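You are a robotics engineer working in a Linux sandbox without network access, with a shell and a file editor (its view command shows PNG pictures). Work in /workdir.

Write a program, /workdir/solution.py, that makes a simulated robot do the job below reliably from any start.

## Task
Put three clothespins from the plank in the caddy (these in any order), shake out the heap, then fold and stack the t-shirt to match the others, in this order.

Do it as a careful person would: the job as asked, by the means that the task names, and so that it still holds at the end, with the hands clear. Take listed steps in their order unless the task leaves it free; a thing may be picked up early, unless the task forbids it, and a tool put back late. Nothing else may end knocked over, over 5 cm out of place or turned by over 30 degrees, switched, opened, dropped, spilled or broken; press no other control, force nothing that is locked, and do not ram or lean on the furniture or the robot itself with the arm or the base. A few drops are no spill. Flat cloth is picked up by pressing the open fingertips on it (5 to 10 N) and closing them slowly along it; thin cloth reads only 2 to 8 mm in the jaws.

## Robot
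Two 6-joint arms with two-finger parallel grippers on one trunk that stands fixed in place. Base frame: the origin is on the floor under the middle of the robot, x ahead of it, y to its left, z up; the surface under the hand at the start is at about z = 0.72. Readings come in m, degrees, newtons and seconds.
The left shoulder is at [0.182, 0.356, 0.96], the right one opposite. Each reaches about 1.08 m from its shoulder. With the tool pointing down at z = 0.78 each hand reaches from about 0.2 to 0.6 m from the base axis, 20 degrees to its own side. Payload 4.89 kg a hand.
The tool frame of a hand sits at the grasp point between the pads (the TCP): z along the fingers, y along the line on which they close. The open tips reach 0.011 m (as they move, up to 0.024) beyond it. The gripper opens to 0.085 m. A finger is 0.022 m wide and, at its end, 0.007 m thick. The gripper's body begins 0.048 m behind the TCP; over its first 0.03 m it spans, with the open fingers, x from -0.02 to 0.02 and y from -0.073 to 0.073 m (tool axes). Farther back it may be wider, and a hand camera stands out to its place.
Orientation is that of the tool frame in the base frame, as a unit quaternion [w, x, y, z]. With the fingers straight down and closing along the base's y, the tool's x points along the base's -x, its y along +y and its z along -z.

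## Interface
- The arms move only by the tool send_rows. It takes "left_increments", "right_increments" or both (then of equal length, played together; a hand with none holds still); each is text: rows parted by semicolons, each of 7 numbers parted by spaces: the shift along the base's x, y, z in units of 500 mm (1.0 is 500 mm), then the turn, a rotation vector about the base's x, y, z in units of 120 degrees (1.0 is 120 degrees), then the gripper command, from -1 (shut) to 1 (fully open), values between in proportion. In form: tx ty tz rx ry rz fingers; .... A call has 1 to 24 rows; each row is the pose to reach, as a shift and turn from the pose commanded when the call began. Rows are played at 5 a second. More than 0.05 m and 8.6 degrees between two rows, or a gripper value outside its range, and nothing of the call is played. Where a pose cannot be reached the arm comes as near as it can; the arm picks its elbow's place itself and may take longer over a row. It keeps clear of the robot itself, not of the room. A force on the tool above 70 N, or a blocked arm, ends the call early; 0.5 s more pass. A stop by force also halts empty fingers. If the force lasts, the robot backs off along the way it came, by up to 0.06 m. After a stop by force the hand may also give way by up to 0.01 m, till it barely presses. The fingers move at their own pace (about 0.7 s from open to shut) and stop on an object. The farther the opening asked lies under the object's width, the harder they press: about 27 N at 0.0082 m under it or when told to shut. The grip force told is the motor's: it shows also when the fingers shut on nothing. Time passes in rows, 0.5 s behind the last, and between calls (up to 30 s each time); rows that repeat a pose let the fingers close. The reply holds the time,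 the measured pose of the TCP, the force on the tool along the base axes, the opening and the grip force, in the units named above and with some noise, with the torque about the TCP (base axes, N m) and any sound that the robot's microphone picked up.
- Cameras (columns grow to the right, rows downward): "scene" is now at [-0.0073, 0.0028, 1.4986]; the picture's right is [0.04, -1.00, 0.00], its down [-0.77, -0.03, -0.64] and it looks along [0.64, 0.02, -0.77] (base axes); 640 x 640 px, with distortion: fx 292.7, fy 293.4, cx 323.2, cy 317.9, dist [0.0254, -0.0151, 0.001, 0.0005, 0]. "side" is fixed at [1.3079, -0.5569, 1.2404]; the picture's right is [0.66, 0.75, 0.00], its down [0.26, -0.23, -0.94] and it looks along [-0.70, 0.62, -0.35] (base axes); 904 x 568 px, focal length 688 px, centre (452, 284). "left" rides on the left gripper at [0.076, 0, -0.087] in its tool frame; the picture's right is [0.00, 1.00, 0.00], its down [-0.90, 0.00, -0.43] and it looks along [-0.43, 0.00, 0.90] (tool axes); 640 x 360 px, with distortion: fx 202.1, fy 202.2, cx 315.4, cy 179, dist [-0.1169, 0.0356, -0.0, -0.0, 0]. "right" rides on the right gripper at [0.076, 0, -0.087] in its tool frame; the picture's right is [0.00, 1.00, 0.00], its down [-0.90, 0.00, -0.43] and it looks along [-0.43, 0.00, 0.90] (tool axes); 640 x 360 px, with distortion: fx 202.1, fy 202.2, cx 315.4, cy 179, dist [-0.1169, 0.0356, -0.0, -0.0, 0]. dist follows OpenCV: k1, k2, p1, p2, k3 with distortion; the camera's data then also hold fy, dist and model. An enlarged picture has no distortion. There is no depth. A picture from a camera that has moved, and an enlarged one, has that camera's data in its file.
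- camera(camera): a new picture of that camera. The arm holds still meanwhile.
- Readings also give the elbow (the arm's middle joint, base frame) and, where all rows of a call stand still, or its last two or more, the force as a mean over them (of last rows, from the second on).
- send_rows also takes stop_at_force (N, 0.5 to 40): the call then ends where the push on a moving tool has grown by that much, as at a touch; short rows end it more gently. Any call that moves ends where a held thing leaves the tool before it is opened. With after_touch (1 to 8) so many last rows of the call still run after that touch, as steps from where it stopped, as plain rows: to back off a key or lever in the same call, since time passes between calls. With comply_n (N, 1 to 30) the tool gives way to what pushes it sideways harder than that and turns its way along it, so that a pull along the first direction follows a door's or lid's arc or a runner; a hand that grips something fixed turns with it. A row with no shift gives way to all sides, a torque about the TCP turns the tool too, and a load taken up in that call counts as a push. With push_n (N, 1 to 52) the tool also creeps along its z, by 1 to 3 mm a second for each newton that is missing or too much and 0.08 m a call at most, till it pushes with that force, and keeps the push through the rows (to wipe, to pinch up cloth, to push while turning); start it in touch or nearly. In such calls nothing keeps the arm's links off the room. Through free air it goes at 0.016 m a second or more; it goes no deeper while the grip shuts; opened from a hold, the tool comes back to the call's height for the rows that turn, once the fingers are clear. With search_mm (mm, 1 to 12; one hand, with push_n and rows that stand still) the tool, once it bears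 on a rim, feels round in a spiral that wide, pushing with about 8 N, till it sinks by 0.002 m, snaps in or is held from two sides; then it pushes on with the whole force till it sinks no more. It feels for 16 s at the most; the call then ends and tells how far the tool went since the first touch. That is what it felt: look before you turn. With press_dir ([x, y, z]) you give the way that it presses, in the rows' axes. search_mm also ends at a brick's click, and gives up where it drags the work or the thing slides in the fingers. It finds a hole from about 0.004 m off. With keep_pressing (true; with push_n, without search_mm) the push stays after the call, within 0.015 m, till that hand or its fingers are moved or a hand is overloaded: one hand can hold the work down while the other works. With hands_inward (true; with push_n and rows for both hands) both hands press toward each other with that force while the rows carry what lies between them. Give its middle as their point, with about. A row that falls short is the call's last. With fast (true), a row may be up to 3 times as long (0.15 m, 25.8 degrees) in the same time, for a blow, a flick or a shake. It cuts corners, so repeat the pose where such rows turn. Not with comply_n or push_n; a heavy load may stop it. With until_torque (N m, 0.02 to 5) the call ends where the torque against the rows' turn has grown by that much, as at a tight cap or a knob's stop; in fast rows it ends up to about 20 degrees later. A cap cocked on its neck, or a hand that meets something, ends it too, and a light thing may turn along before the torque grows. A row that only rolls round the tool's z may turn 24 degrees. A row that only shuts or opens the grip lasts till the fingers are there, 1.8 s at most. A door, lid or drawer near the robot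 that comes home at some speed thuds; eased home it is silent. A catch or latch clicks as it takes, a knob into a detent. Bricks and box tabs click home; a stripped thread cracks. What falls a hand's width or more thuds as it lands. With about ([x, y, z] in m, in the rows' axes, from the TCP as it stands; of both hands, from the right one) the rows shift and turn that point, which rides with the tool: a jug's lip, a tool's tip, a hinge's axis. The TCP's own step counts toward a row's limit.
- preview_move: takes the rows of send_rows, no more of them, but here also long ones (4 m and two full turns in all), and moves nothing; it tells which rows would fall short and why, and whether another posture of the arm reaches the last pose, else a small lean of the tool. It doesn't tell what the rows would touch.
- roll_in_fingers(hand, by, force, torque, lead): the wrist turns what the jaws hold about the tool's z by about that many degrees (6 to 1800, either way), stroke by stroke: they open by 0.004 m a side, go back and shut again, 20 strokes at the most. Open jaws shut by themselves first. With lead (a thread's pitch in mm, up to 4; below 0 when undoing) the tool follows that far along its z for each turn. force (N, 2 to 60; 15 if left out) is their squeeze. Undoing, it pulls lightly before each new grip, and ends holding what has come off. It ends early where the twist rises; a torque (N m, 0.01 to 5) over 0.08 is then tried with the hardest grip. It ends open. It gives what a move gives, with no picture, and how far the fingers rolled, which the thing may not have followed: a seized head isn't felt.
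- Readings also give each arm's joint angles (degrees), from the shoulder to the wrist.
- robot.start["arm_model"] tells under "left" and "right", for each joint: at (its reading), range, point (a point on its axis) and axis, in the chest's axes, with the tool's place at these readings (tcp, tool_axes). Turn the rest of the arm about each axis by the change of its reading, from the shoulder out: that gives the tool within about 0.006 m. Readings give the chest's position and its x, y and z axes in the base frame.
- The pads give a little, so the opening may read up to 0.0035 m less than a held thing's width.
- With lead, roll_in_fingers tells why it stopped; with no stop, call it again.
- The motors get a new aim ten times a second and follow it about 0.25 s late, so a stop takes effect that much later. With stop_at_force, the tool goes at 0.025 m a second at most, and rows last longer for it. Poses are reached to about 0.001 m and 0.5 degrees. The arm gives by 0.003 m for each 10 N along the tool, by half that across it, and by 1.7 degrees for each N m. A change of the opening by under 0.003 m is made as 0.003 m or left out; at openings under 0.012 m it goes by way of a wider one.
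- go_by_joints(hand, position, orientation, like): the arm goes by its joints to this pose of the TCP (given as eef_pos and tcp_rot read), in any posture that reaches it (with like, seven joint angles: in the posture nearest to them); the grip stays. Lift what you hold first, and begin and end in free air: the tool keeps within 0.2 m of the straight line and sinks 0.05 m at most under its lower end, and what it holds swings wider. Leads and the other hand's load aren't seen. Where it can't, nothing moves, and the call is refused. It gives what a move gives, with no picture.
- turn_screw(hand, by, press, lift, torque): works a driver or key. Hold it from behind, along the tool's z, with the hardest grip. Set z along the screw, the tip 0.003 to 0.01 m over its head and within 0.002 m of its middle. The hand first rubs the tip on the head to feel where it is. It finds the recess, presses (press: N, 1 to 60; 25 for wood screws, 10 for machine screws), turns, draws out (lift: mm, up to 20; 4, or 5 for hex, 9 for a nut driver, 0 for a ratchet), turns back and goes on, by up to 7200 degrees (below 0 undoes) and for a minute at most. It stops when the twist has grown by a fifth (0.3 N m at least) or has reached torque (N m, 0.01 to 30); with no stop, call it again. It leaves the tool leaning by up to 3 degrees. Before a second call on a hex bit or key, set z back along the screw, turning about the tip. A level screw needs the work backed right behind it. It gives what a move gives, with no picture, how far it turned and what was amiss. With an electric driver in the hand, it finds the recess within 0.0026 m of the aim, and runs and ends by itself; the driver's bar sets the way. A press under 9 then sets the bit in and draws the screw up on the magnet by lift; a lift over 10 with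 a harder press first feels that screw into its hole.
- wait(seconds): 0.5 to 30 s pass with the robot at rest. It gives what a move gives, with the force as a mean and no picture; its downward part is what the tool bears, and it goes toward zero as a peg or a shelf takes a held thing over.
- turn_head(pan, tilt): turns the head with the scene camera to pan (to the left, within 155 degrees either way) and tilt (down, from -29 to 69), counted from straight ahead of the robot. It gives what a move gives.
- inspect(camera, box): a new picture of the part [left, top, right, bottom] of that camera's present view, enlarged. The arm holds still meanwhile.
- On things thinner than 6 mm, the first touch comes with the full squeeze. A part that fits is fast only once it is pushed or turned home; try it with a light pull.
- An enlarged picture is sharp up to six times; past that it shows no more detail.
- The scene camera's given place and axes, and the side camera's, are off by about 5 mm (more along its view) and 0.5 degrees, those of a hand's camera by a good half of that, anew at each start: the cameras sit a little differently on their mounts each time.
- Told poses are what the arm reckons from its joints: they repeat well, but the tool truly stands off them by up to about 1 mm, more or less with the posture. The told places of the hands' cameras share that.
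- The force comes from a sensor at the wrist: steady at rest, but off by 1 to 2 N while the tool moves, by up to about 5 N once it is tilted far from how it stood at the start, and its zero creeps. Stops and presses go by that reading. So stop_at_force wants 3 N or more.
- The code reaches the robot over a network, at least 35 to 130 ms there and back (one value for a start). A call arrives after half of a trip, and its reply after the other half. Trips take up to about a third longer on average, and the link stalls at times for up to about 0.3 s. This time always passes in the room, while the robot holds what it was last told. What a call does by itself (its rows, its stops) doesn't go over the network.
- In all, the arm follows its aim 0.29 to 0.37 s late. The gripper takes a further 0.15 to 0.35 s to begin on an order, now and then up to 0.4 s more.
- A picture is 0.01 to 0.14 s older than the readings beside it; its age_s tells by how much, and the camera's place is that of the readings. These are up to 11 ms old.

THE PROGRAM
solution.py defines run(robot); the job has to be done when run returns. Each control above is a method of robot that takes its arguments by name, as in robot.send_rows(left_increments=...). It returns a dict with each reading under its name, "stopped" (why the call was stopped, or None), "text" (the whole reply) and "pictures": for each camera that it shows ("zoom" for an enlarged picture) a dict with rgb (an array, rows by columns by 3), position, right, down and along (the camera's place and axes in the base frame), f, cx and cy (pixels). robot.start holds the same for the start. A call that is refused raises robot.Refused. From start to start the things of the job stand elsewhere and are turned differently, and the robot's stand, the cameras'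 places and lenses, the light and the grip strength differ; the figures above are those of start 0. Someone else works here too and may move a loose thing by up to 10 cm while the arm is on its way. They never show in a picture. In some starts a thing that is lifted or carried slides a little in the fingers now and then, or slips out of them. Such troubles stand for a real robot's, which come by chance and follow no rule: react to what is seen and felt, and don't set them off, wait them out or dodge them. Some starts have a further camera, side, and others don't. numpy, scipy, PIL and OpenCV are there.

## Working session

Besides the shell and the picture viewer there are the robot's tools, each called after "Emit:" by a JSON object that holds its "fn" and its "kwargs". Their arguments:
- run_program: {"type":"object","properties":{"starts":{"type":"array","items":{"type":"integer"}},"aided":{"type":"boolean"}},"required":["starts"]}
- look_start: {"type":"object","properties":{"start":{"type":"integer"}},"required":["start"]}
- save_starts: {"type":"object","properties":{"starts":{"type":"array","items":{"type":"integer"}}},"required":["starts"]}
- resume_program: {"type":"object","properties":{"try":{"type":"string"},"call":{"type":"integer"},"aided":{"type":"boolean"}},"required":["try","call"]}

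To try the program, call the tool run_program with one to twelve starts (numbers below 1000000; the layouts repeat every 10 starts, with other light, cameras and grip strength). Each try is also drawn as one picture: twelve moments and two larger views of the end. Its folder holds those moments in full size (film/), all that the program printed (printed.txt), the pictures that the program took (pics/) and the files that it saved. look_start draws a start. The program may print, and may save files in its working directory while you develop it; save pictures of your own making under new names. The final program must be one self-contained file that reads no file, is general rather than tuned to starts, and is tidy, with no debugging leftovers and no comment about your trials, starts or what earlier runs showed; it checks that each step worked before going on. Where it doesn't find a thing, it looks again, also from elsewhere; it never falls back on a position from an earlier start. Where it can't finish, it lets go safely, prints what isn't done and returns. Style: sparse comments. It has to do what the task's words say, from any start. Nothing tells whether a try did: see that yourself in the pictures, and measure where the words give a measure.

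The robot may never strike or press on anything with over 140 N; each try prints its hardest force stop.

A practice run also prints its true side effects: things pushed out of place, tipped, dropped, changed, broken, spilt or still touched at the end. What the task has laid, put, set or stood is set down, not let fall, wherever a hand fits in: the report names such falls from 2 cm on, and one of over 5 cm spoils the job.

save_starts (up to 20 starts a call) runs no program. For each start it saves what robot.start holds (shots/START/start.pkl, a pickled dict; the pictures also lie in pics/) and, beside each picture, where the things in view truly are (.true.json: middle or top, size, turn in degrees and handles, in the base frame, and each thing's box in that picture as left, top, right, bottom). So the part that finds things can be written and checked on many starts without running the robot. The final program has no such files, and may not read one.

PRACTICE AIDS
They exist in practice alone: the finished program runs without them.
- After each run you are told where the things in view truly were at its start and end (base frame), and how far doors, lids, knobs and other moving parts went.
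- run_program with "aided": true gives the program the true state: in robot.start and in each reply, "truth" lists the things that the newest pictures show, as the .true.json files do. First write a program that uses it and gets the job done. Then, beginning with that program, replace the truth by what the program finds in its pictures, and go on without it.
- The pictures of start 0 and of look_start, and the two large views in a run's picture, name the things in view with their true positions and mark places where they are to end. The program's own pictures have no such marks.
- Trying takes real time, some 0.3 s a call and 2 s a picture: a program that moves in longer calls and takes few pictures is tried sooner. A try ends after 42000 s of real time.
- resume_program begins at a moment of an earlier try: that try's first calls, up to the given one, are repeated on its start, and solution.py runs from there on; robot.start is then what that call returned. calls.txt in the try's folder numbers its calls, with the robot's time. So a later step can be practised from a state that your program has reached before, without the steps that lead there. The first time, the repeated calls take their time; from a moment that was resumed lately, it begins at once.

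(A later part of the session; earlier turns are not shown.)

```bash
cd /workdir && cat src/b_see.py src/e_line.py
```

```text
def project(picture, points):
    offset = points - np.array(picture['position'])
    depth = np.maximum(offset @ np.array(picture['along']), 1e-3)
    x, y = offset @ np.array(picture['right']) / depth, offset @ np.array(picture['down']) / depth
    if picture.get('dist') is not None:
        k1, k2, p1, p2, k3 = picture['dist']
        r2 = np.minimum(x * x + y * y, 6)
        scale = 1 + r2 * (k1 + r2 * (k2 + r2 * k3))
        x, y = x * scale + 2 * p1 * x * y + p2 * (r2 + 2 * x * x), y * scale + p1 * (r2 + 2 * y * y) + 2 * p2 * x * y
    return np.stack([picture['f'] * x + picture['cx'], picture.get('fy', picture['f']) * y + picture['cy']], -1)


def ratio(colours, a, b):
    return np.log((colours[..., a] + 4) / (colours[..., b] + 4))


def disc(size):
    return cv2.getStructuringElement(cv2.MORPH_ELLIPSE, (size | 1, size | 1))


def morph(mask, operation, size):
    return cv2.morphologyEx(mask.astype(np.uint8), operation, disc(int(size))) > 0


def blobs(mask, least):
    """Connected parts of at least so many cells, the largest first."""
    count, labels, stats, _ = cv2.connectedComponentsWithStats(mask.astype(np.uint8))
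    order = sorted(range(1, count), key=lambda i: -stats[i, cv2.CC_STAT_AREA])
    return [labels == i for i in order if stats[i, cv2.CC_STAT_AREA] >= least]


class Box:
    """A rectangle on the table, or an array of them."""

    def __init__(self, centre, yaw, length=0.0, width=0.0):
        self.centre, self.yaw, self.length, self.width = np.array(centre, float), yaw, length, width
        self.along = toward(yaw)
        self.across = left_of(self.along)

    def local(self, points):
        offset = points - self.centre
        return np.stack([dot(offset, self.along), dot(offset, self.across)], -1)

    def at(self, ahead, aside=0.0):
        return self.centre + np.asarray(ahead)[..., None] * self.along + np.asarray(aside)[..., None] * self.across

    def distance(self, points):
        """Below zero inside."""
        beyond = np.abs(self.local(points)) - [self.length / 2, self.width / 2]
        return norm(over(beyond)) + np.minimum(beyond.max(-1), 0)

    def rim(self, count=2):
        """Points round the outline, so many to a side."""
        steps = np.linspace(-1, 1, count)
        return np.array([self.at(a * self.length / 2, b * self.width / 2)
                         for a in steps for b in steps if max(abs(a), abs(b)) == 1])


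class Grid:
    """Cells over a box, for looking at pictures from straight above."""

    def __init__(self, box, cell, margin=0.0):
        self.box, self.cell, self.margin, self.yaw = box, cell, margin, box.yaw
        ahead, aside = (np.arange(-size / 2 - margin, size / 2 + margin, cell) for size in (box.length, box.width))
        self.xy = box.at(ahead[:, None], aside[None, :])

    def warp(self, picture, z):
        """The picture's colours on the cells at this height; black outside it."""
        pixels = np.clip(project(picture, at_height(self.xy, z)), -9, 9999).astype(np.float32)
        return cv2.remap(picture['rgb'], pixels[..., 0], pixels[..., 1], cv2.INTER_LINEAR).astype(np.float32)

    def match(self, layers, yaws, bias=0.0):
        """Best place and yaw for (image, template) layers, and its score."""
        best = (-np.inf, None)
        for yaw in yaws:
            response = bias
            for image, template in layers:
                size = len(template)
                turn = cv2.getRotationMatrix2D((size // 2, size // 2), float(yaw - self.yaw), 1)
                kernel = cv2.warpAffine(template, turn, (size, size))
                response = response + cv2.filter2D(image.astype(np.float32), -1, kernel, borderType=cv2.BORDER_CONSTANT)
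            cell = np.unravel_index(response.argmax(), response.shape)
            if response[cell] > best[0]:
                best = (response[cell], Box(self.xy[cell], float(yaw)))
        return best[1], best[0]


def mirrored(half):
    return np.array(half + [(ahead, -aside) for ahead, aside in half[::-1]])


def rectangle(length, width):
    return mirrored([(-length / 2, width / 2), (length / 2, width / 2)])


def inward(polygon, points):
    """How far points lie inside a polygon; below zero outside."""
    sides, offsets = np.roll(polygon, -1, 0) - polygon, points[..., None, :] - polygon
    share = np.clip(dot(offsets, sides) / dot(sides, sides), 0, 1)
    winding = wrap(np.roll(heading(offsets), 1, -1) - heading(offsets)).sum(-1)
    return norm(offsets - share[..., None] * sides).min(-1) * np.where(np.abs(winding) > 180, 1, -1)


def square_cells(radius, cell):
    steps = np.arange(-int(radius / cell), int(radius / cell) + 1) * cell
    return np.stack(np.meshgrid(steps, steps, indexing='ij'), -1)


def contrast(inside, outside):
    return (inside / inside.sum() - outside / outside.sum()).astype(np.float32)


def edge_template(polygon, cell, band):
    """Weighs a band inside the polygon's edge against one outside it."""
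    depth = inward(polygon, square_cells(norm(polygon).max() + band + cell, cell))
    weight = np.clip(depth / cell, -1, 1) * over(1 - np.abs(depth) / band)
    return contrast(over(weight), over(-weight))


def find_shape(feature, polygon, area, yaws, band=0.03, cell=0.002):
    """Fits a polygon to where feature(grid) is high, with its middle in the area; gives its frame and score."""
    radius, step = norm(polygon).max() + band, yaws[1] - yaws[0]
    for size in (band / 4, cell):
        grid = Grid(area, size, radius)
        found, score = grid.match([(feature(grid), edge_template(polygon, size, band))], yaws, -9.0 * (area.distance(grid.xy) > size))
        area, yaws = Box(found.centre, 0.0, band, band), found.yaw + step * np.linspace(-0.75, 0.75, 13)
    found.length, found.width = np.ptp(polygon, axis=0)
    return found, score


def redness(colours):
    """1 on the shirts' cloth, 0 on wood, a half where nothing is seen."""
    red, lit = ratio(colours, 0, 1), colours[..., 0] > 45
    wood = np.percentile(red[lit], 20) if lit.any() else 0
    return np.where(lit, np.clip((red - wood - 0.19) / 0.2, 0, 1), 0.5)


def blueness(colours):
    return np.clip((ratio(colours, 2, 0) - 0.1) / 0.25, 0, 1)


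def yellowness(colours):
    """High on the plank's wood, low on the table's, a half on anything else."""
    yellow = ratio(colours, 1, 2)
    wood = (redness(colours) < 0.4) & (blueness(colours) == 0)
    table = np.median(yellow[wood]) if wood.any() else 0
    return np.where(wood, np.clip((yellow - table) / 0.15, 0, 1), 0.5)


def tableness(colours):
    """High where it looks as in the grid's middle, or is a shirt; not a number where nothing is seen."""
    seen = morph(colours.sum(-1) > 0, cv2.MORPH_ERODE, 3)
    smooth = cv2.medianBlur(colours, 3)
    looks = np.dstack([np.log(smooth[..., 0] + 10) / 0.6, ratio(smooth, 0, 2) / 0.25])
    rows, columns = seen.shape
    middle = np.s_[rows // 3:2 * rows // 3, columns // 3:2 * columns // 3]
    wood = np.median(looks[middle][seen[middle]], 0) if seen[middle].any() else 0
    shirts = morph(morph(redness(colours) > 0.6, cv2.MORPH_OPEN, rows // 30), cv2.MORPH_DILATE, rows // 40)
    return np.where(seen, np.maximum(over(1 - norm(looks - wood)), 0.6 * shirts), np.nan)


WAISTLINE, FOLD, CREASE, PRINT_LENGTH = 0.183, 0.188, 0.143, 0.205
SHIRT = mirrored([(-0.153, 0.02), (-0.171, 0.073), (-0.113, 0.19), (-0.033, 0.352), (0.103, 0.292), (0.096, 0.24), (0.468, 0.24)])
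HALF = np.minimum(SHIRT, [FOLD, 1])


def ink_of(colours, mask, cell):
    """How much darker than around it the cloth is where it is also less red, as lettering is and shadows are not."""
    cloth = morph(morph(mask, cv2.MORPH_CLOSE, 0.035 / cell), cv2.MORPH_ERODE, 0.015 / cell)
    usual = cv2.medianBlur(colours.astype(np.uint8), int(0.09 / cell) | 1).astype(np.float32)
    dark = 1 - colours[..., 0] / (usual[..., 0] + 1)
    return np.clip(dark / 0.3, 0, 1) * (cloth & (dark > 0.1) & (ratio(colours, 0, 2) < ratio(usual, 0, 2) - 0.08))


def find_print(grid, ink):
    """The frame of the line of lettering on the chest, either way up; None if it does not show."""
    cells = np.abs(square_cells(0.12, grid.cell))
    line = (cells[..., 0] < 0.014) & (cells[..., 1] < PRINT_LENGTH / 2)
    beside = (cells[..., 0] < 0.042) & (cells[..., 1] < PRINT_LENGTH / 2) & ~line
    frame, score = grid.match([(ink, contrast(line, beside))], np.arange(0, 180, 4))
    if score < 0.35:
        return None
    for _ in range(2):
        inside = (Box(frame.centre, frame.yaw, 0.036, PRINT_LENGTH + 0.03).distance(grid.xy) < 0) & (ink > 0)
        ahead, aside = frame.local(grid.xy[inside]).T
        slope, offset = np.polyfit(aside, ahead, 1, w=np.sqrt(ink[inside]))
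        middle = np.percentile(aside, [2, 98]).mean()
        frame = Box(frame.at(offset + slope * middle, middle), frame.yaw - np.degrees(slope))
    return frame


def wrinkles(picture, chest, z):
    """The area of sharp shadows on a folded shirt, apart from its collar and its two lines of lettering."""
    grid = Grid(Box(chest.centre, chest.yaw, 0.38, 0.3), 0.002)
    red = cv2.GaussianBlur(grid.warp(picture, z)[..., 0], (0, 0), 1.2)
    shadow = red < 0.88 * (cv2.medianBlur(red.astype(np.uint8), 25) + 1.0)
    plain = (Box(chest.at(0.025), chest.yaw, 0.27, 0.244).distance(grid.xy) < 0) & (norm(grid.xy - chest.at(-0.165)) > 0.11)
    for ahead, height in ((0, 0.044), (0.052, 0.028)):
        plain &= Box(chest.at(ahead), chest.yaw, height, PRINT_LENGTH + 0.02).distance(grid.xy) > 0
    return (shadow & plain).sum() * grid.cell ** 2


class Cloth:
    """The loose shirt as pictures show it. Its frame lies on the lettering and points to the hem."""

    def __init__(self, grid, pictures, z, free=True):
        self.grid, mask, ink = grid, False, 0
        for picture in pictures:
            colours = cv2.GaussianBlur(grid.warp(picture, z), (0, 0), 0.0024 / grid.cell)
            seen = morph(redness(colours) > 0.5, cv2.MORPH_OPEN, 3) & free
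            mask, ink = mask | seen, np.maximum(ink, ink_of(colours, seen, grid.cell))
        parts = blobs(mask, 0.004 / grid.cell ** 2)
        if not parts:
            raise Trouble('the shirt is not in sight')
        self.mask = morph(parts[0], cv2.MORPH_CLOSE, 0.03 / grid.cell)
        self.points, self.chest = grid.xy[self.mask], find_print(grid, ink * self.mask)
        self.inked = ink[self.mask].sum() * grid.cell ** 2

    def overlap(self, frame, shape):
        inside, mask = inward(shape, frame.local(self.grid.xy[::3, ::3])) > 0, self.mask[::3, ::3]
        return (inside & mask).sum() / (inside | mask).sum()

    def pose(self, yaw):
        """The shirt's frame, which outline it has, and how well that fits; in doubt it has about this yaw."""
        if self.chest:
            fits = [(Box(self.chest.centre, self.chest.yaw + turn), shape) for turn in (0, 180) for shape in (SHIRT, HALF)]
        else:
            coarse = Grid(self.grid.box, 4 * self.grid.cell, self.grid.margin)
            image = cv2.resize(self.mask.astype(np.float32), coarse.xy.shape[1::-1], interpolation=cv2.INTER_AREA)
            layers = [(image - 0.3, np.float32(inward(SHIRT, square_cells(0.53, coarse.cell)) > 0))]
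            fits = [(coarse.match(layers, yaw + np.arange(-turn, turn + 1, 4))[0], SHIRT) for turn in (20, 180)]
        fits = [(frame, shape, self.overlap(frame, shape)) for frame, shape in fits]
        return max(fits, key=lambda fit: fit[2] + 0.06 * (abs(wrap(fit[0].yaw - yaw)) < 21))

    def ends(self, frame, axis, at, band=0.012):
        """Where the cloth begins and ends along one axis of a frame, at a place on the other."""
        local = frame.local(self.points)
        line = local[np.abs(local[:, 1 - axis] - at) < band, axis]
        return np.array([line.min(), line.max()]) if len(line) else np.zeros(2)

    def inset(self, xy, depth=0.018):
        """The nearest point that lies so deep within the cloth."""
        points = self.grid.xy[morph(self.mask, cv2.MORPH_ERODE, 2 * depth / self.grid.cell)]
        return points[norm(points - xy).argmin()] if len(points) else xy

    def tip(self, scores):
        """The point with the highest score, and the way from it into the cloth."""
        tip = self.points[np.argsort(scores)[-6:]].mean(0)
        return tip, unit(self.points[norm(self.points - tip) < 0.07].mean(0) - tip)


# Pairs of points by which the shirt is held, in its own frame.
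SHOULDERS = [((-0.1, 0.17), (-0.1, -0.17))]
HEM = [((0.46, 0.23), (0.46, -0.23))]
FLANKS = [((0.46, s * 0.23), (0.08, s * 0.29)) for s in (1, -1)]
WAIST = [((WAISTLINE, 0.22), (WAISTLINE, -0.22))]
CREASES = [((-0.06, s * CREASE), (FOLD - 0.025, s * CREASE)) for s in (1, -1)]
PITCHES = np.array([0.0, 10, 19, 27, 34, -10, -20, -30, -40])

# The hands' way across the pile as they lay one side under and the chest over it: along, aside, height and roll.
DRAPE = [(-0.008, 0.143, 0.62, 0), (-0.008, 0.143, 0.555, 0), (-0.008, -0.097, 0.331, 0), (-0.008, -0.187, 0.301, 0),
         (-0.008, -0.157, 0.295, 0), (0, 0.117, 0.017, 22)]


def both_ways(pairs):
    return [np.array(pair)[::order] for pair in pairs for order in (1, -1)]


def line_through(left, right):
    """The line from the right hand to the left one."""
    return Box((left + right) / 2, wrap(heading(left - right) - 90) + 90, norm(left - right))


def held_line(frame, pair):
    return line_through(frame.at(*pair[0]), frame.at(*pair[1]))


def body_side(pair):
    """The side of the hands' line on which the shirt's chest lies."""
    return np.sign(line_through(*pair).local(0)[1])


def tips_of(line, back=0.0):
    return {hand: line.at(SIDE[hand] * line.length / 2, back) for hand in HANDS}


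def awkward(line, limit, back=0.0):
    """Cost of having the hands at a line's ends: too far out, too close in, or one in the other arm's way."""
    tips, cost, gaps, crossed = tips_of(line, back), 0, [], True
    for hand, tip in tips.items():
        span = reach(hand, tip)
        ahead, aside = np.moveaxis(Box(tip, heading(tip - AXIS[hand])).local(tips[OTHER[hand]]), -1, 0)
        gaps.append(np.hypot(over(ahead), aside))
        crossed = crossed & (SIDE[hand] * aside > 0)
        cost = cost + over(span - limit) + 8 * over(span - limit - 0.04) + 5 * over(0.36 - span) + 5 * over(0.28 - tip[..., 0])
    gap = np.minimum(*gaps) * np.where(crossed, -1, 1)
    return cost + 0.25 * over(0.18 - gap) + 5 * over(0.125 - gap)


def drape_cost(pile, pair):
    line = held_line(Box(pile.at(CHEST), pile.yaw), pair)
    return awkward(line, 0.965) + awkward(line, 1.02, 0.3 * body_side(pair))


def stop(line, z, back=0.0, pace=CARRY, roll=0.0):
    return np.array([*line.at(0, back), line.yaw, line.length, z, roll, pace])


def in_steps(stops, longest=0.3):
    """Adds stops where the line turns or goes far, so that the hands keep their distance."""
    steps = [stops[0]]
    for a, b in zip(stops, stops[1:]):
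        count = int(max(abs(b[2] - a[2]) / 12, norm((b - a)[[0, 1, 4]]) / longest)) + 1
        steps += [np.append((a + (b - a) * k / count)[:6], b[6]) for k in range(1, count + 1)]
    return np.array(steps)


def lifting(line, first):
    """The stops from a line on the table up to the height of the first stop of a lay."""
    return [stop(line, TABLE_Z), stop(line, TABLE_Z + 0.06, pace=0.03), stop(Box(line.centre, line.yaw, first[3]), first[4] - 0.06)]


def drape(pile, pair):
    stops = []
    for ahead, aside, height, roll in DRAPE:
        line = held_line(Box(pile.at(CHEST + ahead), pile.yaw), pair * [1, aside / CREASE])
        line.length += 0.015
        stops.append(stop(line, PILE_Z + height, 0, 0.04 if stops else CARRY, roll * body_side(pair)))
    return stops


def poses_at(hand, stops, pitch, flip):
    line, facing = Box(stops[:, :2], stops[:, 2], stops[:, 3]), -90 - 90 * SIDE[hand]
    tilt = pitch * toward(line.yaw + facing) + stops[:, 5:6] * line.across
    return to(tips_of(line)[hand], stops[:, 4], line.yaw + facing + flip, tilt)


def effort_of(scene, stops, flips=None):
    """How hard these stops and the way out are for the arms, and the lean and turn of each hand with which they are easiest."""
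    stops, costs, balls, styles = in_steps([*stops, stops[-1]], 0.17), [], [], []
    for hand in HANDS:
        style = np.stack(combinations(PITCHES, [flips[hand]] if flips else (0, 180 * SIDE[hand])), -1)
        wanted = np.array([poses_at(hand, stops, *each) for each in style])
        wanted[:, -1, :3] += 0.06 * UP - 0.05 * finger_axis(wanted[:, -1, 4:6])
        poses = within_reach(hand, wanted.reshape(-1, 7), 2.5).reshape(wanted.shape)
        forced = norm(poses[..., 4:6] - wanted[..., 4:6])
        cost = scene.clash(hand, poses).max(1) + np.abs(style) @ (0.4, 0.03) + 0.3 * forced.mean(1)
        cost += 12 * (forced * (stops[:, 4] < PLANK_Z + 0.001)).max(1)
        best = np.argsort(cost)[:12]
        costs.append(cost[best])
        styles.append(style[best])
        balls.append(skeleton(hand, poses[best])[0])
    gap = np.array([apart(left, balls[1]).min(1) for left in balls[0]])
    cost = costs[0][:, None] + costs[1] + 1000 * over(0.06 - gap) + 8000 * over(0.025 - gap)
    best = np.unravel_index(cost.argmin(), cost.shape)
    return cost.min(), {hand: style[index] for hand, style, index in zip(HANDS, styles, best)}


def varied(cost, boxes, count, shift, turn):
    """Indices of the cheapest boxes that lie this far, or are turned this much, from each other."""
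    for _ in range(count):
        best = cost.argmin()
        yield best
        cost = np.where(norm(boxes.centre - boxes.centre[best]) / shift + np.abs(boxes.yaw - boxes.yaw[best]) / turn < 1, np.inf, cost)


class Hands:
    """Takes cloth up, and moves both hands as the ends of one line so that the cloth between them stays spread."""

    def __init__(self, rig, scene):
        self.rig, self.scene = rig, scene
        self.style, self.depth = dict.fromkeys(HANDS, (0.0, 0.0)), 0.002

    def line(self):
        return line_through(*(self.rig.pose[hand][:2] for hand in HANDS))

    def flip(self, hand):
        """By how much the hand is turned from facing the other one, in half turns."""
        return 180 * np.round((self.rig.pose[hand][3] - self.line().yaw + 90 + 90 * SIDE[hand]) / 180)

    def legs(self, *stops):
        stops = in_steps([stop(self.line(), min(self.rig.pose[hand][2] for hand in HANDS)), *stops])[1:]
        poses = [poses_at(hand, stops, *self.style[hand]) for hand in HANDS]
        return [{'left': left, 'right': right, 'pace': pace} for left, right, pace in zip(*poses, stops[:, 6])]

    def level(self, xy):
        if self.scene.pile.distance(xy) < -0.05:
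            return STACKED_Z
        return PLANK_Z if self.scene.plank.distance(xy) < 0.028 else TABLE_Z

    def pinch(self, poses, jaw, *before, sweep=0.0):
        """Presses the open fingertips on the cloth and shuts them along it; tells whether every hand has some."""
        def leg(up, shut, **options):
            return {hand: to(pose[:2] + shut * sweep, self.level(pose[:2]) - self.depth + 0.011 * sine(norm(pose[4:6])) + up,
                             pose[3], pose[4:6], (1 - shut) * jaw) for hand, pose in poses.items()} | options

        self.rig.move(*before, leg(0.09, 0), leg(0.045, 0), leg(0.018, 0), leg(0.006, 0), leg(0, 0, rows=2),
                      leg(0, 0.35), leg(0, 0.7), leg(0.001, 1 - 0.01 / jaw), leg(0.001, 1, rows=2))
        held = all(self.rig.holds(hand) for hand in poses)
        self.depth = 0.002 if held else min(self.depth + 0.0012, 0.0045)
        return held

    def pinch_line(self, place, jaw):
        poses = {hand: poses_at(hand, place[None], *self.style[hand])[0] for hand in HANDS}
        if not self.pinch(poses, jaw, *self.legs(np.append(place[:4], (TABLE_Z + 0.12, 0, TRAVEL)))):
            self.rig.move(*self.withdraw(HANDS, jaw))
            raise Trouble('the fingers get no hold of the cloth')

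    def pinch_tip(self, hand, tip, way, jaw, slack):
        """The hand follows the closing, so that the finger on the cloth stands still."""
        rig, xy = self.rig, tip + (jaw / 2 - 0.007) * way
        flip, turn, pitch = combinations((90, -90), np.arange(-slack, slack + 1, 5), PITCHES)
        yaw = natural_yaw(hand, heading(way) + flip + turn, xy)
        poses = to(xy, self.level(xy), yaw, pitch[:, None] * toward(yaw))
        gap = apart(skeleton(hand, poses)[0], skeleton(OTHER[hand], rig.sent[OTHER[hand]])[0])
        cost = self.scene.clash(hand, poses) + 0.7 * np.abs(turn) + np.abs(pitch) + 0.1 * np.abs(yaw - rig.pose[hand][3])
        cost += 4000 * over(0.04 - gap)
        if cost.min() > 300:
            raise Trouble('the cloth is out of reach')
        pose = poses[cost.argmin()]
        closing = toward(pose[3] + 90)
        return self.pinch({hand: pose}, jaw, sweep=closing * np.sign(closing @ way) * (jaw / 2 - 0.003))

    def withdraw(self, hands, gap=0.03):
        """The legs that open these hands and draw the fingers out of the cloth."""
        back = {hand: self.rig.pose[hand][:3] - 0.05 * finger_axis(self.rig.sent[hand][4:6]) for hand in hands}
        return [{hand: to(gap=gap) for hand in hands}, {hand: to(xyz[:2], xyz[2]) for hand, xyz in back.items()} | {'pace': FINE},
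                {hand: to(z=xyz[2] + 0.06) for hand, xyz in back.items()}]

    def shake(self, hands, z, stroke=0.08):
        """The legs of two sharp strokes down from z and back."""
        return [{hand: to(z=z - down) for hand in hands} for down in (stroke, 0, stroke, 0, 0)]

    def tauten(self, line, z, most):
        """Draws the hands apart until the cloth between them is just taut; gives that line."""
        def tension():
            return (self.rig.force('right') - self.rig.force('left'))[:2] @ line.along / 2

        self.style = {hand: (0, self.flip(hand)) for hand in HANDS}
        slack, step, line = tension(), 0.05, Box(line.centre, line.yaw, line.length)
        while line.length < most:
            line.length, step = line.length + step, 0.03
            self.rig.move(*self.legs(stop(line, z), stop(line, z)))
            pull = tension() - slack
            if pull > 1.2:
                line.length -= min(over(pull - 2.5) / 150, 0.04)
                break
        return line
```

```bash
cd /workdir && cat src/d_pins.py src/x_debug.py src/z_dbg.py src/z_pile.py && ls && ls old
```

```text
def pin_templates(cell, side=(0.0, 0.0)):
    """A pin lying flat and one on its edge: dark in its gaps, round it and on the side that the camera sees."""
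    cells = square_cells(0.063, cell)
    top = inward(PIN, cells) + 0.0005
    flank = np.max([inward(PIN, cells - share * np.array(side)) for share in (0.5, 1)], 0) > 0
    ahead, aside = cells[..., 0], np.abs(cells[..., 1])
    gaps = (aside < 0.2 * (-0.01 - ahead)) | (aside + 0.7 * np.abs(ahead - 0.023) < 0.003)
    shadow = np.where(top < 0, np.maximum(flank, 0.8 * over(1 + top / 0.009)), 0)
    near, templates = top > -0.016, []
    for dark in (np.maximum(shadow, 0.8 * gaps * (top > 0)), shadow):
        centred = near * (dark - dark[near].mean())
        templates.append(np.float32(centred / over(centred).sum()))
    return templates


def darkness(colours, cell):
    grey = cv2.GaussianBlur(colours[..., :2].mean(-1), (0, 0), 0.5)
    usual = cv2.medianBlur(grey.astype(np.uint8), int(0.05 / cell) | 1) + 1.0
    return np.clip(1 - grey / usual, -0.05, 0.25)


def pin_shadows(scene, grid, pictures, z):
    """Darkness on the bare wood, as a mean of the pictures that see it."""
    total, count = 0, 0
    for picture in pictures:
        colours = grid.warp(picture, z)
        hidden = (redness(colours) > 0.6) | (blueness(colours) > 0.5) | (colours[..., 0] < 0.6 * np.percentile(colours[..., 0], 85))
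        clear = ~morph(morph(hidden, cv2.MORPH_OPEN, 0.025 / grid.cell), cv2.MORPH_DILATE, 0.02 / grid.cell)
        total, count = total + darkness(colours, grid.cell) * clear, count + clear
    wood = (scene.table.distance(grid.xy) < -0.012) & (scene.board.distance(grid.xy) > 0.025) & (scene.caddy.distance(grid.xy) > 0.008)
    return total / np.maximum(count, 1) * wood * np.where(np.abs(scene.plank.distance(grid.xy) - 0.002) < 0.004, 0.5, 1)


def find_pins(scene, pictures, area, most):
    """What looks most like pins in the area, the clearest first."""
    grid = Grid(area, 0.002, 0.06)
    dark, (flat, on_edge) = pin_shadows(scene, grid, pictures, TABLE_Z + 0.022), pin_templates(grid.cell)
    bias, pins = -9.0 * (area.distance(grid.xy) > 0), []
    for _ in range(most):
        pin, score = max(grid.match([(dark, flat)], np.arange(0, 360, 10), bias),
                         grid.match([(dark, on_edge)], np.arange(0, 180, 10), bias), key=lambda found: found[1])
        if score < 0.045:
            break
        pins.append(Box(pin.centre, pin.yaw, *np.ptp(PIN, axis=0)))
        dark[pins[-1].distance(grid.xy) < 0.01] = 0
    return pins


def on_plank(scene, pin):
    return scene.plank.distance(pin.at(np.linspace(-0.036, 0.036, 7))).min() < -0.002


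def fit_pin(scene, picture, pin):
    """A pin's exact place in a close picture, and how sure that is."""
    raised = 1 if scene.plank.distance(pin.centre) < 0 else 0.65 * on_plank(scene, pin)
    top = TABLE_Z + PIN_HEIGHT + raised * (PLANK_Z - TABLE_Z)
    camera = np.array(picture['position'])
    side = pin.local(camera[:2]) * PIN_HEIGHT / (camera[2] - top)
    grid = Grid(around(pin.centre, 0.085), 0.001)
    dark, bias = pin_shadows(scene, grid, [picture], top), -9.0 * (norm(grid.xy - pin.centre) > 0.02)
    found, score = max((grid.match([(dark, template)], pin.yaw + turn + np.arange(-12, 13, 3), bias)
                        for turn, sign in ((0, 1), (180, -1)) for template in pin_templates(grid.cell, sign * side)),
                       key=lambda fit: fit[1])
    return Box(found.centre, found.yaw, pin.length, pin.width), score


class Pins:
    """Gathers the pins into the caddy, and moves the caddy."""

    def __init__(self, rig, scene):
        self.rig, self.scene, self.hand = rig, scene, scene.inner
        self.loose, self.lane_yaw = [], None

    def search(self, wide):
        """Looks over the plank and round it; a wide search has other views and takes in more of the table."""
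        scene, hand = self.scene, self.hand
        spots = [(-0.24, 0.0), (0.0, 0.0), (0.17, 0.0)] if wide < 2 else list(itertools.product((-0.3, -0.05, 0.17), (0.2, -0.1)))
        yaw, pictures = 0 if wide == 1 else 90 * SIDE[hand], []
        for x, y in spots:
            xy = np.array([np.clip(scene.plank.centre[0] + x, scene.near + 0.1, scene.near + 0.72), scene.plank.centre[1] + scene.side * y])
            pictures.append(scene.look(hand, xy, 0.4, yaw, box=CLEAR_VIEW))
        plank, score = find_plank(pictures[1:2] if wide < 2 else pictures[2:4], around(scene.plank.centre, 0.12))
        if score > 0.35:
            scene.plank = plank
        area = Box((scene.table.centre[0], scene.plank.centre[1]), 0.0, scene.table.length, 0.9 if wide == 2 else 0.56)
        self.loose = find_pins(scene, pictures, area, 5 + wide)

    def grip_for(self, pin):
        """The hand's pose for a pin, and how far along the hand's x the pin's middle will then lie."""
        scene, hand = self.scene, self.hand
        flip, skew, pitch, roll, shift, offset = combinations(
            (0, 180), (0, 15, -15, 30, -30, 45, -45), (0, 12, 22, 30, 36, -12, -22, -32, -42, -50, -57), (0, 10, -10),
            (0, 0.012, -0.012, 0.022, -0.022), (0, 0.005, -0.005))
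        yaw = natural_yaw(hand, pin.yaw + flip + skew, pin.centre)
        grip = Box(pin.at(shift), yaw)
        grip.centre = grip.at(0, offset)
        gap = (pin.width + 0.022 * np.abs(sine(skew))) / sine(90 - skew) + 0.022
        fingers = np.array([grip.at(ahead, side * (gap / 2 + out)) for ahead in (-0.011, 0.011) for side in (1, -1) for out in (0, 0.008)])
        room = scene.plank.distance(fingers).min(0)
        cost = 0.6 * np.abs(skew) + 0.5 * np.abs(pitch) + 2 * np.abs(roll) + 500 * np.abs(shift) + 800 * np.abs(offset)
        if on_plank(scene, pin):
            level = np.where((room > 0.006) & (scene.plank.distance(pin.centre) > 0), TABLE_Z + 0.007, PLANK_Z)
        else:
            level, cost = TABLE_Z, cost + 5000 * over(0.007 - room)
        for other in [scene.board, scene.caddy] + [p for p in self.loose if norm(p.centre - pin.centre) > 0.018]:
            cost += 3000 * over(0.006 - other.distance(fingers).min(0))
        z = level + 0.001 + 0.011 * np.abs(sine(pitch)) + (gap / 2 + 0.007) * np.abs(sine(roll)) / 2
        poses = to(grip.centre, z, yaw, grip.along * pitch[:, None] + grip.across * roll[:, None], gap)
        best = (cost + scene.clash(hand, poses)).argmin()
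        return poses[best], -shift[best] * np.sign(toward(yaw[best]) @ pin.along)

    def draw_clear(self, pin):
        """Draws a pin that lies too close to something away from it, with the fingertips on its top."""
        rig, scene, hand = self.rig, self.scene, self.hand
        ends = pin.centre + 0.02 * toward(np.arange(0, 360, 30))
        room = [thing.distance(ends) for thing in (scene.plank, scene.board, scene.caddy)] + [-scene.table.distance(ends) - 0.03]
        end = ends[np.min(room, 0).argmax()]
        rig.move(*rig.travel(hand, to(pin.centre, TABLE_Z + 0.04, gap=0), TABLE_Z + 0.05))
        if not rig.move({hand: to(z=TABLE_Z + 0.008), 'pace': 0.008}, touch=3):
            return pin
        rig.move({hand: to(), 'rows': 3}, {hand: to(end), 'pace': 0.004}, press=4)
        return Box(end, pin.yaw, pin.length, pin.width)

    def pick(self, pin):
        """Looks close and takes the pin; gives where its middle is in the hand, or None."""
        rig, scene, hand = self.rig, self.scene, self.hand
        for aside in (0, 0.003, -0.003):
            picture = scene.look(hand, pin.centre, 0.24, box=CLEAR_VIEW)
            pin, score = fit_pin(scene, picture, pin)
            if score < 0.095:
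                return None
            pose, middle = self.grip_for(pin)
            pose[:2] += aside * toward(pose[3] + 90)
            above = pose.copy()
            above[2] += 0.03
            rig.move(*rig.travel(hand, above))
            touched = rig.move({hand: pose, 'pace': 0.01}, touch=4)
            blocked = touched and rig.pose[hand][2] > pose[2] + 0.006
            if not blocked:
                rig.move({hand: to(z=max(pose[2], rig.pose[hand][2] + 0.003 * touched), gap=pose[6])},
                         {hand: to(gap=0.022)}, {hand: to(gap=0), 'rows': 3})
                if 0.009 < rig.gap(hand) < 0.026:
                    return middle
            rig.move({hand: to(gap=pose[6])}, {hand: to(z=above[2]), 'pace': FINE})
            if blocked and score > 0.12 and scene.plank.distance(pin.centre) > 0.004:
                pin = self.draw_clear(pin)
        return None

    def place(self, middle, lane):
        """Sets the held pin down on the caddy's floor."""
        rig, scene, hand = self.rig, self.scene, self.hand
        pitch = rig.pose[hand][4:6] @ toward(rig.pose[hand][3])
        for attempt in range(3):
            if self.lane_yaw is None:
                self.lane_yaw = scene.caddy.yaw
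                self.lane_yaw += 90 * (abs(wrap(self.lane_yaw - heading(scene.caddy.centre - AXIS[hand]), 180)) > 45)
            caddy = scene.see_caddy(yaw=rig.nearest_yaw(hand, self.lane_yaw, scene.caddy.centre), gap=0)
            if not rig.holds(hand):
                raise Trouble('the pin has slipped')
            self.lane_yaw += wrap(caddy.yaw - self.lane_yaw, 90)
            yaw, lean = rig.nearest_yaw(hand, self.lane_yaw, caddy.centre), np.clip(pitch, -28, 28)
            xy = Box(caddy.centre, self.lane_yaw).at(0, lane * (1 - attempt / 2)) - middle * toward(yaw)
            floor = TABLE_Z + 0.005 + 0.011 * abs(sine(lean))
            rig.move(*rig.travel(hand, to(xy, CADDY_Z + 0.03, yaw, lean * toward(yaw))))
            rig.move({hand: to(z=floor), 'pace': 0.01}, touch=4)
            if rig.pose[hand][2] < floor + 0.028:
                break
        rig.move({hand: to(gap=0.029), 'rows': 3}, {hand: to(z=CADDY_Z + 0.04), 'pace': 0.015})

    def count(self):
        """How many pins the caddy holds, by the wood that shows in it."""
        caddy = self.scene.see_caddy()
        grid = Grid(Box(caddy.centre, caddy.yaw, 0.15, 0.15), 0.001)
        colours = grid.warp(self.rig.picture(self.hand, CLEAR_VIEW), TABLE_Z + 0.02)
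        wood = blobs(ratio(colours, 0, 2) > 0.05, 150)
        return int(round(sum(part.sum() for part in wood if caddy.distance(grid.xy[part]).max() < 0.002) / 1400))

    def gather(self, inside=0):
        rig, hand, searches = self.rig, self.hand, 0
        while inside < 3:
            if not self.loose:
                if searches == 6:
                    raise Trouble('only %d pins are in the caddy' % inside)
                self.search(searches % 3)
                searches += 1
                continue
            try:
                middle = self.pick(self.loose.pop(0))
                if middle is None:
                    continue
                self.place(middle, (0.027, -0.027, 0)[inside])
            except Trouble:
                rig.move({hand: to(gap=0.04)})
                self.loose = []
            inside = self.count()
        self.loose = []

    def way_for_caddy(self, start, end):
        """A point to pass on the way that keeps the caddy clear of the pile, the pins and the table's edge."""
        scene = self.scene
        via = Grid(scene.table, 0.03).xy.reshape(-1, 2)
        share = np.linspace(0.15, 1, 8)[:, None, None]
        path = np.concatenate([start + share * (via - start), end + share * (via - end)])
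        cost = norm(via - start) + norm(via - end) + 20 * over(scene.table.distance(path) + 0.08).sum(0)
        cost += 20 * over(0.29 - reach(self.hand, path)).sum(0) + 20 * over(0.11 - scene.pile.distance(path)).sum(0)
        for pin in self.loose:
            cost += (10 if on_plank(scene, pin) else 1) * over(0.1 - pin.distance(path)).sum(0)
        return via[cost.argmin()]

    def move_caddy(self, end, pace):
        """Carries the caddy by a wall, just off the table and without turning it."""
        rig, scene, hand = self.rig, self.scene, self.hand
        for _ in range(5):
            caddy = scene.see_caddy()
            if norm(caddy.centre - end) < 0.02:
                return
            wall, flip = combinations(caddy.yaw + np.arange(0, 360, 90), (90, -90))
            offset = 0.0655 * toward(wall)
            yaw = natural_yaw(hand, wall + flip, caddy.centre + offset)
            poses, ends = (to(xy + offset, CADDY_Z - 0.018, yaw, (0, 0), 0.04) for xy in (caddy.centre, end))
            cost = scene.clash(hand, poses, caddy=0) + scene.clash(hand, ends, caddy=0)
            for thing in self.loose + [scene.plank, scene.pile]:
                cost += 500 * over(0.05 - thing.distance(poses[:, :2]))
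            pose, offset = poses[cost.argmin()], offset[cost.argmin()]
            try:
                rig.move(*rig.travel(hand, to(pose[:2], CADDY_Z + 0.025, pose[3], (0, 0), 0.04)))
                if not rig.move({hand: pose, 'pace': 0.01}, touch=4):
                    rig.move({hand: to(gap=0.014), 'rows': 2}, {hand: to(gap=0), 'rows': 4})
                if rig.holds(hand):
                    rig.move({hand: to(z=pose[2] + 0.024), 'pace': 0.01},
                             {hand: to(self.way_for_caddy(caddy.centre, end) + offset), 'pace': pace}, {hand: to(end + offset), 'pace': pace})
                    rig.move({hand: to(z=pose[2] - 0.012), 'pace': 0.005}, touch=3)
            except Trouble:
                pass
            scene.caddy = Box(rig.pose[hand][:2] - offset, caddy.yaw, caddy.length, caddy.width)
            rig.move({hand: to(gap=0.03), 'rows': 3}, {hand: to(z=CADDY_Z + 0.04), 'pace': 0.015})
        raise Trouble('the caddy does not get to its place')

    def parking_place(self, work):
        """A place for the caddy at the pile's end of the table, out of the way of the pile's place of work."""
        scene = self.scene
        xy = np.vstack([Grid(scene.table, 0.02).xy.reshape(-1, 2), scene.caddy.centre])
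        span = reach(self.hand, xy)
        way = norm(xy - scene.caddy.centre)
        cost = scene.side * xy[:, 1] + 0.1 * way + 0.15 * (way > 0)
        cost += 10 * (over(scene.table.distance(xy) + 0.105) + over(0.19 - scene.bench.distance(xy)) + over(0.33 - span) + over(span - 0.88))
        for thing, room in [(scene.board, 0.12), (scene.plank, 0.11), (work, 0.135)] + [(pin, 0.13) for pin in self.loose]:
            cost += 10 * over(room - thing.distance(xy))
        return xy[cost.argmin()]


import time, pickle, traceback
def log(*a):
    with open('log.txt','a') as f: print(*a,file=f)
np.set_printoptions(precision=3,suppress=True,linewidth=200)
def show(x):
    if isinstance(x,Box): return 'Box(%s %.1f %.3f %.3f)'%(x.centre,x.yaw,x.length,x.width) if np.ndim(x.yaw)==0 else 'Boxes'
    if isinstance(x,(tuple,list)): return '('+', '.join(show(y) for y in x[:5])+')'
    if isinstance(x,dict): return '{'+', '.join('%s: %s'%(k,show(v)) for k,v in x.items())+'}' if 'rgb' not in x else 'pic'
    if isinstance(x,np.ndarray): return str(x).replace('\n','') if x.size<16 else 'arr%s'%(x.shape,)
    if isinstance(x,float): return '%.3f'%x
    if isinstance(x,Cloth): return 'Cloth(%s area %.3f chest %s)'%(x.points.mean(0),len(x.points)*9e-6,show(x.chest))
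    if callable(x) or isinstance(x,(Grid,Scene)): return '_'
    return str(x)
class Timed:
    def __init__(s,r): s.r=r; s.start=r.start; s.Refused=r.Refused; s.t=r.start.get('time_s',0); s.n=0; s.truth=r.start.get('truth',[]); s.k=0; s.pics=0
    def __getattr__(s,k):
        def f(**kw):
            t=time.time(); o=getattr(s.r,k)(**kw); s.n+=1
            T=o.get('time_s',s.t); x=''
            if k in('camera','inspect'):
                s.truth=o.get('truth',[]); x=kw['camera']
            if k=='send_rows':
                n=max(len(v.split(';')) for q,v in kw.items() if q.endswith('increments'))
                x='rows %d '%n+' '.join('%s %s F%s g%.4f/%.0f'%(h[0],np.array(o[h+'_eef_pos']),np.array(o[h+'_force']),o[h+'_finger_gap'],o[h+'_gripper_force']) for h in HANDS if h+'_increments' in kw)
                if o['stopped']: x+=' STOP '+o['stopped']
                tx=o.get('text','')
                for l in tx.split('\n'):
                    if any(w in l for w in('short','sound','heard','slow','nearest')): x+=' | '+l[:200]
            log('  [%d %s w%.0f t%.1f+%.1f] %s'%(s.n,k[:4],time.time()-t,s.t,T-s.t,x)); s.t=T
            return o
        return f
def truth(r,*names):
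    for t in r.truth:
        if any(n in t['name'] for n in names): log('   truth',t['name'],t.get('centre'),t.get('yaw'),t.get('size',''))
def snap(rig,tag,pts,cams=('side','scene')):
    r=rig.robot; r.k+=1
    for cam in cams:
        c=r.start['pictures'].get(cam)
        if c is None: continue
        uv=project(c,np.array(pts,float)); h,w=c['rgb'].shape[:2]
        lo=np.clip(uv.min(0)-5,0,[w-20,h-20]); hi=np.clip(uv.max(0)+5,lo+20,[w,h])
        z=r.inspect(camera=cam,box=[int(lo[0]),int(lo[1]),int(hi[0]),int(hi[1])])['pictures']['zoom']
        cv2.imwrite('d%02d_%s_%s.jpg'%(r.k,tag,cam),z['rgb'][...,::-1])
    log('snap',r.k,tag)
def snap_hands(rig,tag,m=.16,**k):
    P=[rig.pose[h][:3] for h in HANDS]; snap(rig,tag,[[p[0]+a,p[1]+b,z] for p in P for a in(-m,m) for b in(-m,m) for z in (.72,p[2]+.05)],**k)
class Cap(Exception): pass
def trace(cls,*names,tell=()):
    for n in names:
        def mk(n,f):
            def g(self,*a,**k):
                log('>',n,show(a),show(k) if k else '')
                try: o=f(self,*a,**k)
                except Trouble as e: log('!',n,e); raise
                if o is not None: log('<',n,show(o))
                if tell: truth(self.rig.robot,*tell)
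                return o
            return g
        setattr(cls,n,mk(n,getattr(cls,n)))
def trace_fn(*names):
    for n in names:
        def mk(n,f):
            def g(*a,**k):
                o=f(*a,**k); log('=',n,show(o)); return o
            return g
        globals()[n]=mk(n,globals()[n])
def ticket():
    import os
    for i in range(99):
        try: os.mkdir('/tmp/ticket/%d'%i); return i
        except FileExistsError: pass
CAP=330
_run=run
def run(robot):
    robot=Timed(robot); st={'tag':'','t0':None,'spent':0}
    trace_fn('find_table','find_plank','find_pins','fit_pin')
    trace(Scene,'see_pile','see_caddy')
    trace(Pins,'search','count','grip_for','draw_clear','pick','place','move_caddy','parking_place')
    trace(Pile,'work_place','stroke','pushing_poses','draw_out','push_home','straighten_plank')
    trace(Cloth,'pose'); trace(Hands,'pinch_line','pinch_tip','tauten')
    trace(Shirt,'overview','see','hang_up','open_diagonal','shake_out','spread','fold_across','half_frame','stack','put_down','advance','lies_neatly','take_off','do')
    def hook(cls,n,pre=None,post=None):
        f=getattr(cls,n)
        def g(s,*a,**k):
            if pre: pre(s,*a)
            o=f(s,*a,**k)
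            if post: post(s,o,*a)
            return o
        setattr(cls,n,g)
    for n in ('hang_up','open_diagonal','spread','fold_across','stack'): hook(Shirt,n,(lambda n:lambda s,*a:st.update(tag=n))(n))
    def cap(s,first):
        if st['t0'] is None: st['t0']=robot.t
        if robot.t-st['t0']>CAP: raise Cap
    hook(Shirt,'advance',cap)
    for n in ('draw_out','push_home'): hook(Pile,n,lambda s:st.update(t1=robot.t),lambda s,o:st.update(t0=(st['t0'] or 0)+robot.t-st['t1']))
    hook(Shirt,'stretch_out',post=lambda s,o,*a:snap_hands(s.rig,'stretch'))
    hook(Shirt,'lay',lambda s,*a:st.update(lay=0),lambda s,o,*a:(log('lay',o,show(s.hands.style),s.spot),st.pop('lay')))
    hook(Hands,'withdraw',post=lambda s,o,*a:st.update(out=st['tag']=='stack'))
    _legs,_move=Hands.legs,Rig.move
    def legs(s,*stops):
        L=_legs(s,*stops)
        if 'lay' in st and len(stops)>=5:
            log('stops',*(show(x) for x in stops)); S=in_steps([stop(s.line(),min(s.rig.pose[h][2] for h in HANDS)),*stops])[1:]
            for j in ((0,3,5) if st["tag"]=="stack" else (0,)):
                i=[i for i in range(len(S)) if np.allclose(S[i],stops[j])][0]; L[i]['snap']='%s%d'%(st['tag'],j)
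        return L
    def move(s,*L,**k):
        part=[]
        for leg in L:
            part.append(leg)
            if 'snap' in leg: _move(s,*part,**k); part=[]; snap_hands(s,leg['snap'])
        return _move(s,*part,**k) if part else False
    Hands.legs,Rig.move=legs,move
    def shots(s):
        p=s.scene.pile; P=[[*q,z] for q in Box(p.centre,p.yaw,.5,.45).rim() for z in(.72,.82)]; snap(s.rig,'pile',P)
    hook(Pile,'push_home',shots,lambda s,o:shots(s))
    try: _run(robot)
    except Cap: print('Not done: out of time')
    except Exception as e: log(traceback.format_exc()); print(repr(e))
    print('time',robot.t,'calls',robot.n)
_run=run
STACKED_Z=PILE_Z-.012
def run(robot):
    robot=Timed(robot)
    trace_fn('find_table','find_plank','find_pins','fit_pin')
    trace(Scene,'see_pile','see_caddy')
    trace(Pins,'search','count','grip_for','draw_clear','pick','place','move_caddy','parking_place')
    trace(Pile,'work_place','stroke','pushing_poses','draw_out','push_home','straighten_plank')
    def shots(s):
        p=s.scene.pile; P=[[*q,z] for q in Box(p.centre,p.yaw,.5,.45).rim() for z in(.72,.82)]; snap(s.rig,'pile',P,('side',))
    def do(s):
        s.pile.draw_out(); shots(s); s.pile.loaded=True; s.pile.push_home(); log('neat',s.lies_neatly())
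    Shirt.do=do
    try: _run(robot)
    except Exception as e: log(traceback.format_exc()); print(repr(e))
    print('time',robot.t,'calls',robot.n)
__pycache__
an.py
dbg.sh
ev.py
ld.py
lib.py
mk.sh
mock.py
mock2.py
mock3.py
mock4.py
mont.py
old
oldbase.py
orth.py
pics
res.py
runs
shots
solution.py
src
start0
t4.py
v
base.py
e1.py
e2.py
e3.py
mk.sh
mock.py
src1
src2
src3
src4
src5
src6
src7
```

```bash
cd /workdir && cat t4.py | head -60; cat mock4.py | head -150; cat /tmp/tw.py; cat /tmp/seq.py
```

```text
import sys,time; sys.path.insert(0,'/workdir')
from ld import *
M=mod('a_rig.py','b_see.py','c_scene.py','d_pins.py','e_line.py','f_pile.py','g_shirt.py'); globals().update({k:v for k,v in vars(M).items() if k[0]!='_'})
np.set_printoptions(precision=3,suppress=True,linewidth=200)
L=mod('layouts.py').LAYOUTS
def known(k):
    h,n,e,c,p,q=L[k]; S=Scene.__new__(Scene); S.table=Box((n+.415,e-np.sign(e)*.645),0.,.83,1.29); S.caddy=Box(c[:2],c[2],.135,.135); S.plank=Box(p[:2],p[2],.32,.15); S.pile=Box(q[:2],q[2],.354,.278)
    S.inner='left' if S.pile.centre[1]>S.table.centre[1] else 'right'; S.outer,S.side=OTHER[S.inner],-SIDE[S.inner]; S.near=n; S.end=e
    S.bench=Box(S.table.at(0,-S.side*(.645+.53)),0.,2.,1.); S.board=Box(S.pile.at(-.008),S.pile.yaw,.37,.3); return S
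def canvas(S):
    im=np.full((330,460,3),255,np.uint8); c=S.table.centre[1]
    def px(p): p=np.array(p); return np.round(np.stack([230-(p[...,1]-c)*280,340-p[...,0]*280-20],-1)).astype(np.int32)
    def box(B,col,t=1):
        cv2.polylines(im,[px(B.rim()[[0,1,3,2]])],True,col,t)
        if B.length>.35 and B.length<.7: cv2.circle(im,tuple(map(int,px(B.at(-B.length/2+.03)))),4,col,1)
    for B,col in ((S.table,(0,0,0)),(S.plank,(0,180,200)),(S.board,(60,90,120)),(S.caddy,(255,150,150))): box(B,col)
    for h in HANDS: cv2.circle(im,tuple(map(int,px(AXIS[h]))),20,(100,100,100),1)
    return im,px,box
if __name__=='__main__':
  ims=[]
  for k in range(10):
    S=known(k); P=Pile(None,S); t0=time.time(); W=P.work_place(); N=Pins(None,S); pins={}
    for t in ('high_s','midz0','midz1'):
        for q in pk('013_start%d'%k,t)[1]:
            if q['name']=='clothespin': pins[tuple(q['centre'])]=q
    N.loose=[Box(q['centre'][:2],q['yaw'],.08,.018) for q in pins.values()]
    park=N.parking_place(W); via=N.way_for_caddy(S.caddy.centre,park); im,px,box=canvas(S); box(W,(0,0,255),2)
    cv2.polylines(im,[px([S.caddy.centre,via,park])],False,(255,0,0),1); S.caddy=Box(park,S.caddy.yaw,.135,.135); box(S.caddy,(255,0,0))
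    print(k,'work',W.centre,W.yaw,'cost %.1f'%P.work_cost(W),'park',park,'%.1fs'%(time.time()-t0))
    for p in N.loose:
        box(p,(0,100,0)); g,m=N.grip_for(p); print('     pin',p.centre,p.yaw,'R%.2f'%reach(S.inner,p.centre),g,m,'clash %.1f'%S.clash(S.inner,g))
    ims.append(im)
  mont(ims,'v/m.jpg',4,330)
import sys,os; sys.path.insert(0,'/workdir')
import t4,mock,numpy as np
def go(k):
    m=mock.load(); R=mock.Mock(k); K=t4.known(k); B=m.Box; st={'stage':'heap','poly':np.array(t4.L[k][0])+m.toward(np.arange(0,360,40))*.14,'chest':None}; plans={}
    def init(s,rig):
        s.__dict__.update({n:B(v.centre,v.yaw,v.length,v.width) if hasattr(v,'yaw') else v for n,v in K.__dict__.items()}); s.rig=rig; s.clear(m.HANDS)
    m.Scene.__init__=init
    def see_pile(s,*a,**k): s.look(s.inner,s.pile.centre,.44); return s.pile
    def see_caddy(s,**k): s.look(s.inner,s.caddy.centre,.2); return s.caddy
    m.Scene.see_pile,m.Scene.see_caddy=see_pile,see_caddy
    m.Pins.search=m.Pins.gather=lambda s,*a:None; m.Pins.count=lambda s:3
    mv=m.Rig.move
    def move(s,*L,**kw):
        o=mv(s,*L,**kw); return o or (R.tag=='drag' and 'touch' in kw)
    m.Rig.move=move
    def see(sh,pictures,z=0):
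        S,rig=sh.scene,sh.rig; c=m.Cloth.__new__(m.Cloth); c.grid=g=sh.grid; s=R.tag; pose=rig.pose; pl=st['poly']; c.chest=st['chest']
        if s=='hang_up' and rig.holds(S.outer):
            w=m.unit(pose[S.outer][4:6]); e=pose[S.outer][:2]; pl=np.array([e-.47*w,e-.2*w+.08*m.left_of(w),e-.2*w-.08*m.left_of(w)])
        if s=='open_diagonal':
            a=pose[S.inner][:2]; pl=np.array([a,a+[0,S.side*.7],a+[.44,S.side*.3]]); c.chest=B(a,0.) if k%2 else None
        c.inked=0.001*(k%2); c.mask=m.inward(pl,g.xy)>0; c.points=g.xy[c.mask]; return c
    m.Shirt.see=see
    for cls,n in [(m.Shirt,n) for n in ('hang_up','open_diagonal','fold_across','spread','stack')]+[(m.Pile,'drag'),(m.Pile,'push'),(m.Pins,'move_caddy')]:
        def mk(f,n):
            def g(*a): R.tag=n; return f(*a)
            return g
        setattr(cls,n,mk(getattr(cls,n),n))
    lay=m.Shirt.lay
    def lay_(s,plans,shape=None,jaw=None):
        o=lay(s,plans,shape,jaw)
        if o and shape is not None:
            f=min((p[3] for p in plans),key=lambda f:m.norm(f.at(.13 if shape is m.SHIRT else .02)-s.spot)); st.update(poly=f.at(*shape.T),chest=f); R.tag='flat'
        return o
    m.Shirt.lay=lay_
    ta=m.Hands.tauten; m.Hands.tauten=lambda s,line,z,most: ta(s,line,z,.7 if most>.72 else .5)
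    m.run(R)
os.makedirs('/tmp/mock',exist_ok=True); os.chdir('/tmp/mock')
for k in sys.argv[1:]:
    os.system('rm -f /tmp/mock/*'); print('start',k); go(int(k)); os.system("grep -c '^< best_stroke' log.txt; grep -A30 Traceback log.txt")
exec(open('/workdir/an.py').read())
for run in sorted(r.split('/')[-1] for p in sys.argv[1:] for r in glob.glob('runs/%s_*'%p)):
    try: ev=events(run)
    except Exception: continue
    I=[i for i,(n,l) in enumerate(ev) if l.startswith('> draw_out')]
    if not I: continue
    home=[pbox(l) for n,l in ev if l.startswith('< see_pile')][0]; board=Box(home.at(-.008),home.yaw,.37,.3)
    PL=[(i,pbox(l)) for i,(n,l) in enumerate(ev) if l.startswith('= find_plank')]
    if not [p for i,p in PL if i<I[0]]: continue
    plank=[p for i,p in PL if i<I[0]][-1]; after=[p for i,p in PL if i>I[0]]
    P=[]; 
    for n,l in ev[I[0]:]:
        if l.startswith('> push_home') or l.startswith('> advance'): break
        if l.startswith('< see_pile'): P.append(pbox(l))
    tw=0; s=''
    for a,b in zip(P,P[1:]):
        c=a.centre+np.linspace(0,1,9)[:,None]*(b.centre-a.centre); loc=plank.local(c)
        t=(np.clip((board.distance(c[1:])+.03)/.12,0,1)*np.abs(np.diff(loc[:,1]))*np.abs(loc[1:,0])).sum(); tw+=t
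        s+=' (%.2f %.2f %d)'%(*plank.local(b.centre),wrap(b.yaw-home.yaw))
    print(run,'tw %.4f'%tw,'plank',(after[0].centre-plank.centre,round(wrap(after[0].yaw-plank.yaw,180))) if after else '?',s)
exec(open('/workdir/an.py').read())
for k in sys.argv[2:]:
    run='%s_start%s'%(sys.argv[1],k); print('=====',k); t=0; line=''
    for n,l in events(run):
        m=re.match(r'  \[\d+ \w+ w\d+ t(\d+)',l)
        if m: t=int(m[1])
        if l.startswith('> advance'): print(line); line='%4d c%d'%(t,n)
        m=re.match(r'> (hang_up|open_diagonal|spread|fold_across|half_frame|draw_out|put_down|stack|push_home|take_off|lies_neatly|straighten)',l)
        if m: line+=' '+m[1]
        if l.startswith('< pose'): line+=' fit%s'%l.rstrip(') ').split()[-1]
        if l.startswith('< overview'): line+=' A%s %s'%(re.search(r'area (\S+)',l)[1],'up' if 'chest Box' in l else '--')
        if l.startswith('< pinch_tip'): line+='+' if 'True' in l else '-'
        if l.startswith('< tauten'): line+=' T%.2f'%pbox(l).length
        if re.match(r'< (spread|fold_across|stack|lies_neatly|open_diag)',l): line+='='+l.split()[-1][0]
        if l.startswith('< half_frame'): line+='=ok'
        if l.startswith('! ') and l[2:9]=='advance': line+=' !'+l[10:70]
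    print(line,'end',t)
```

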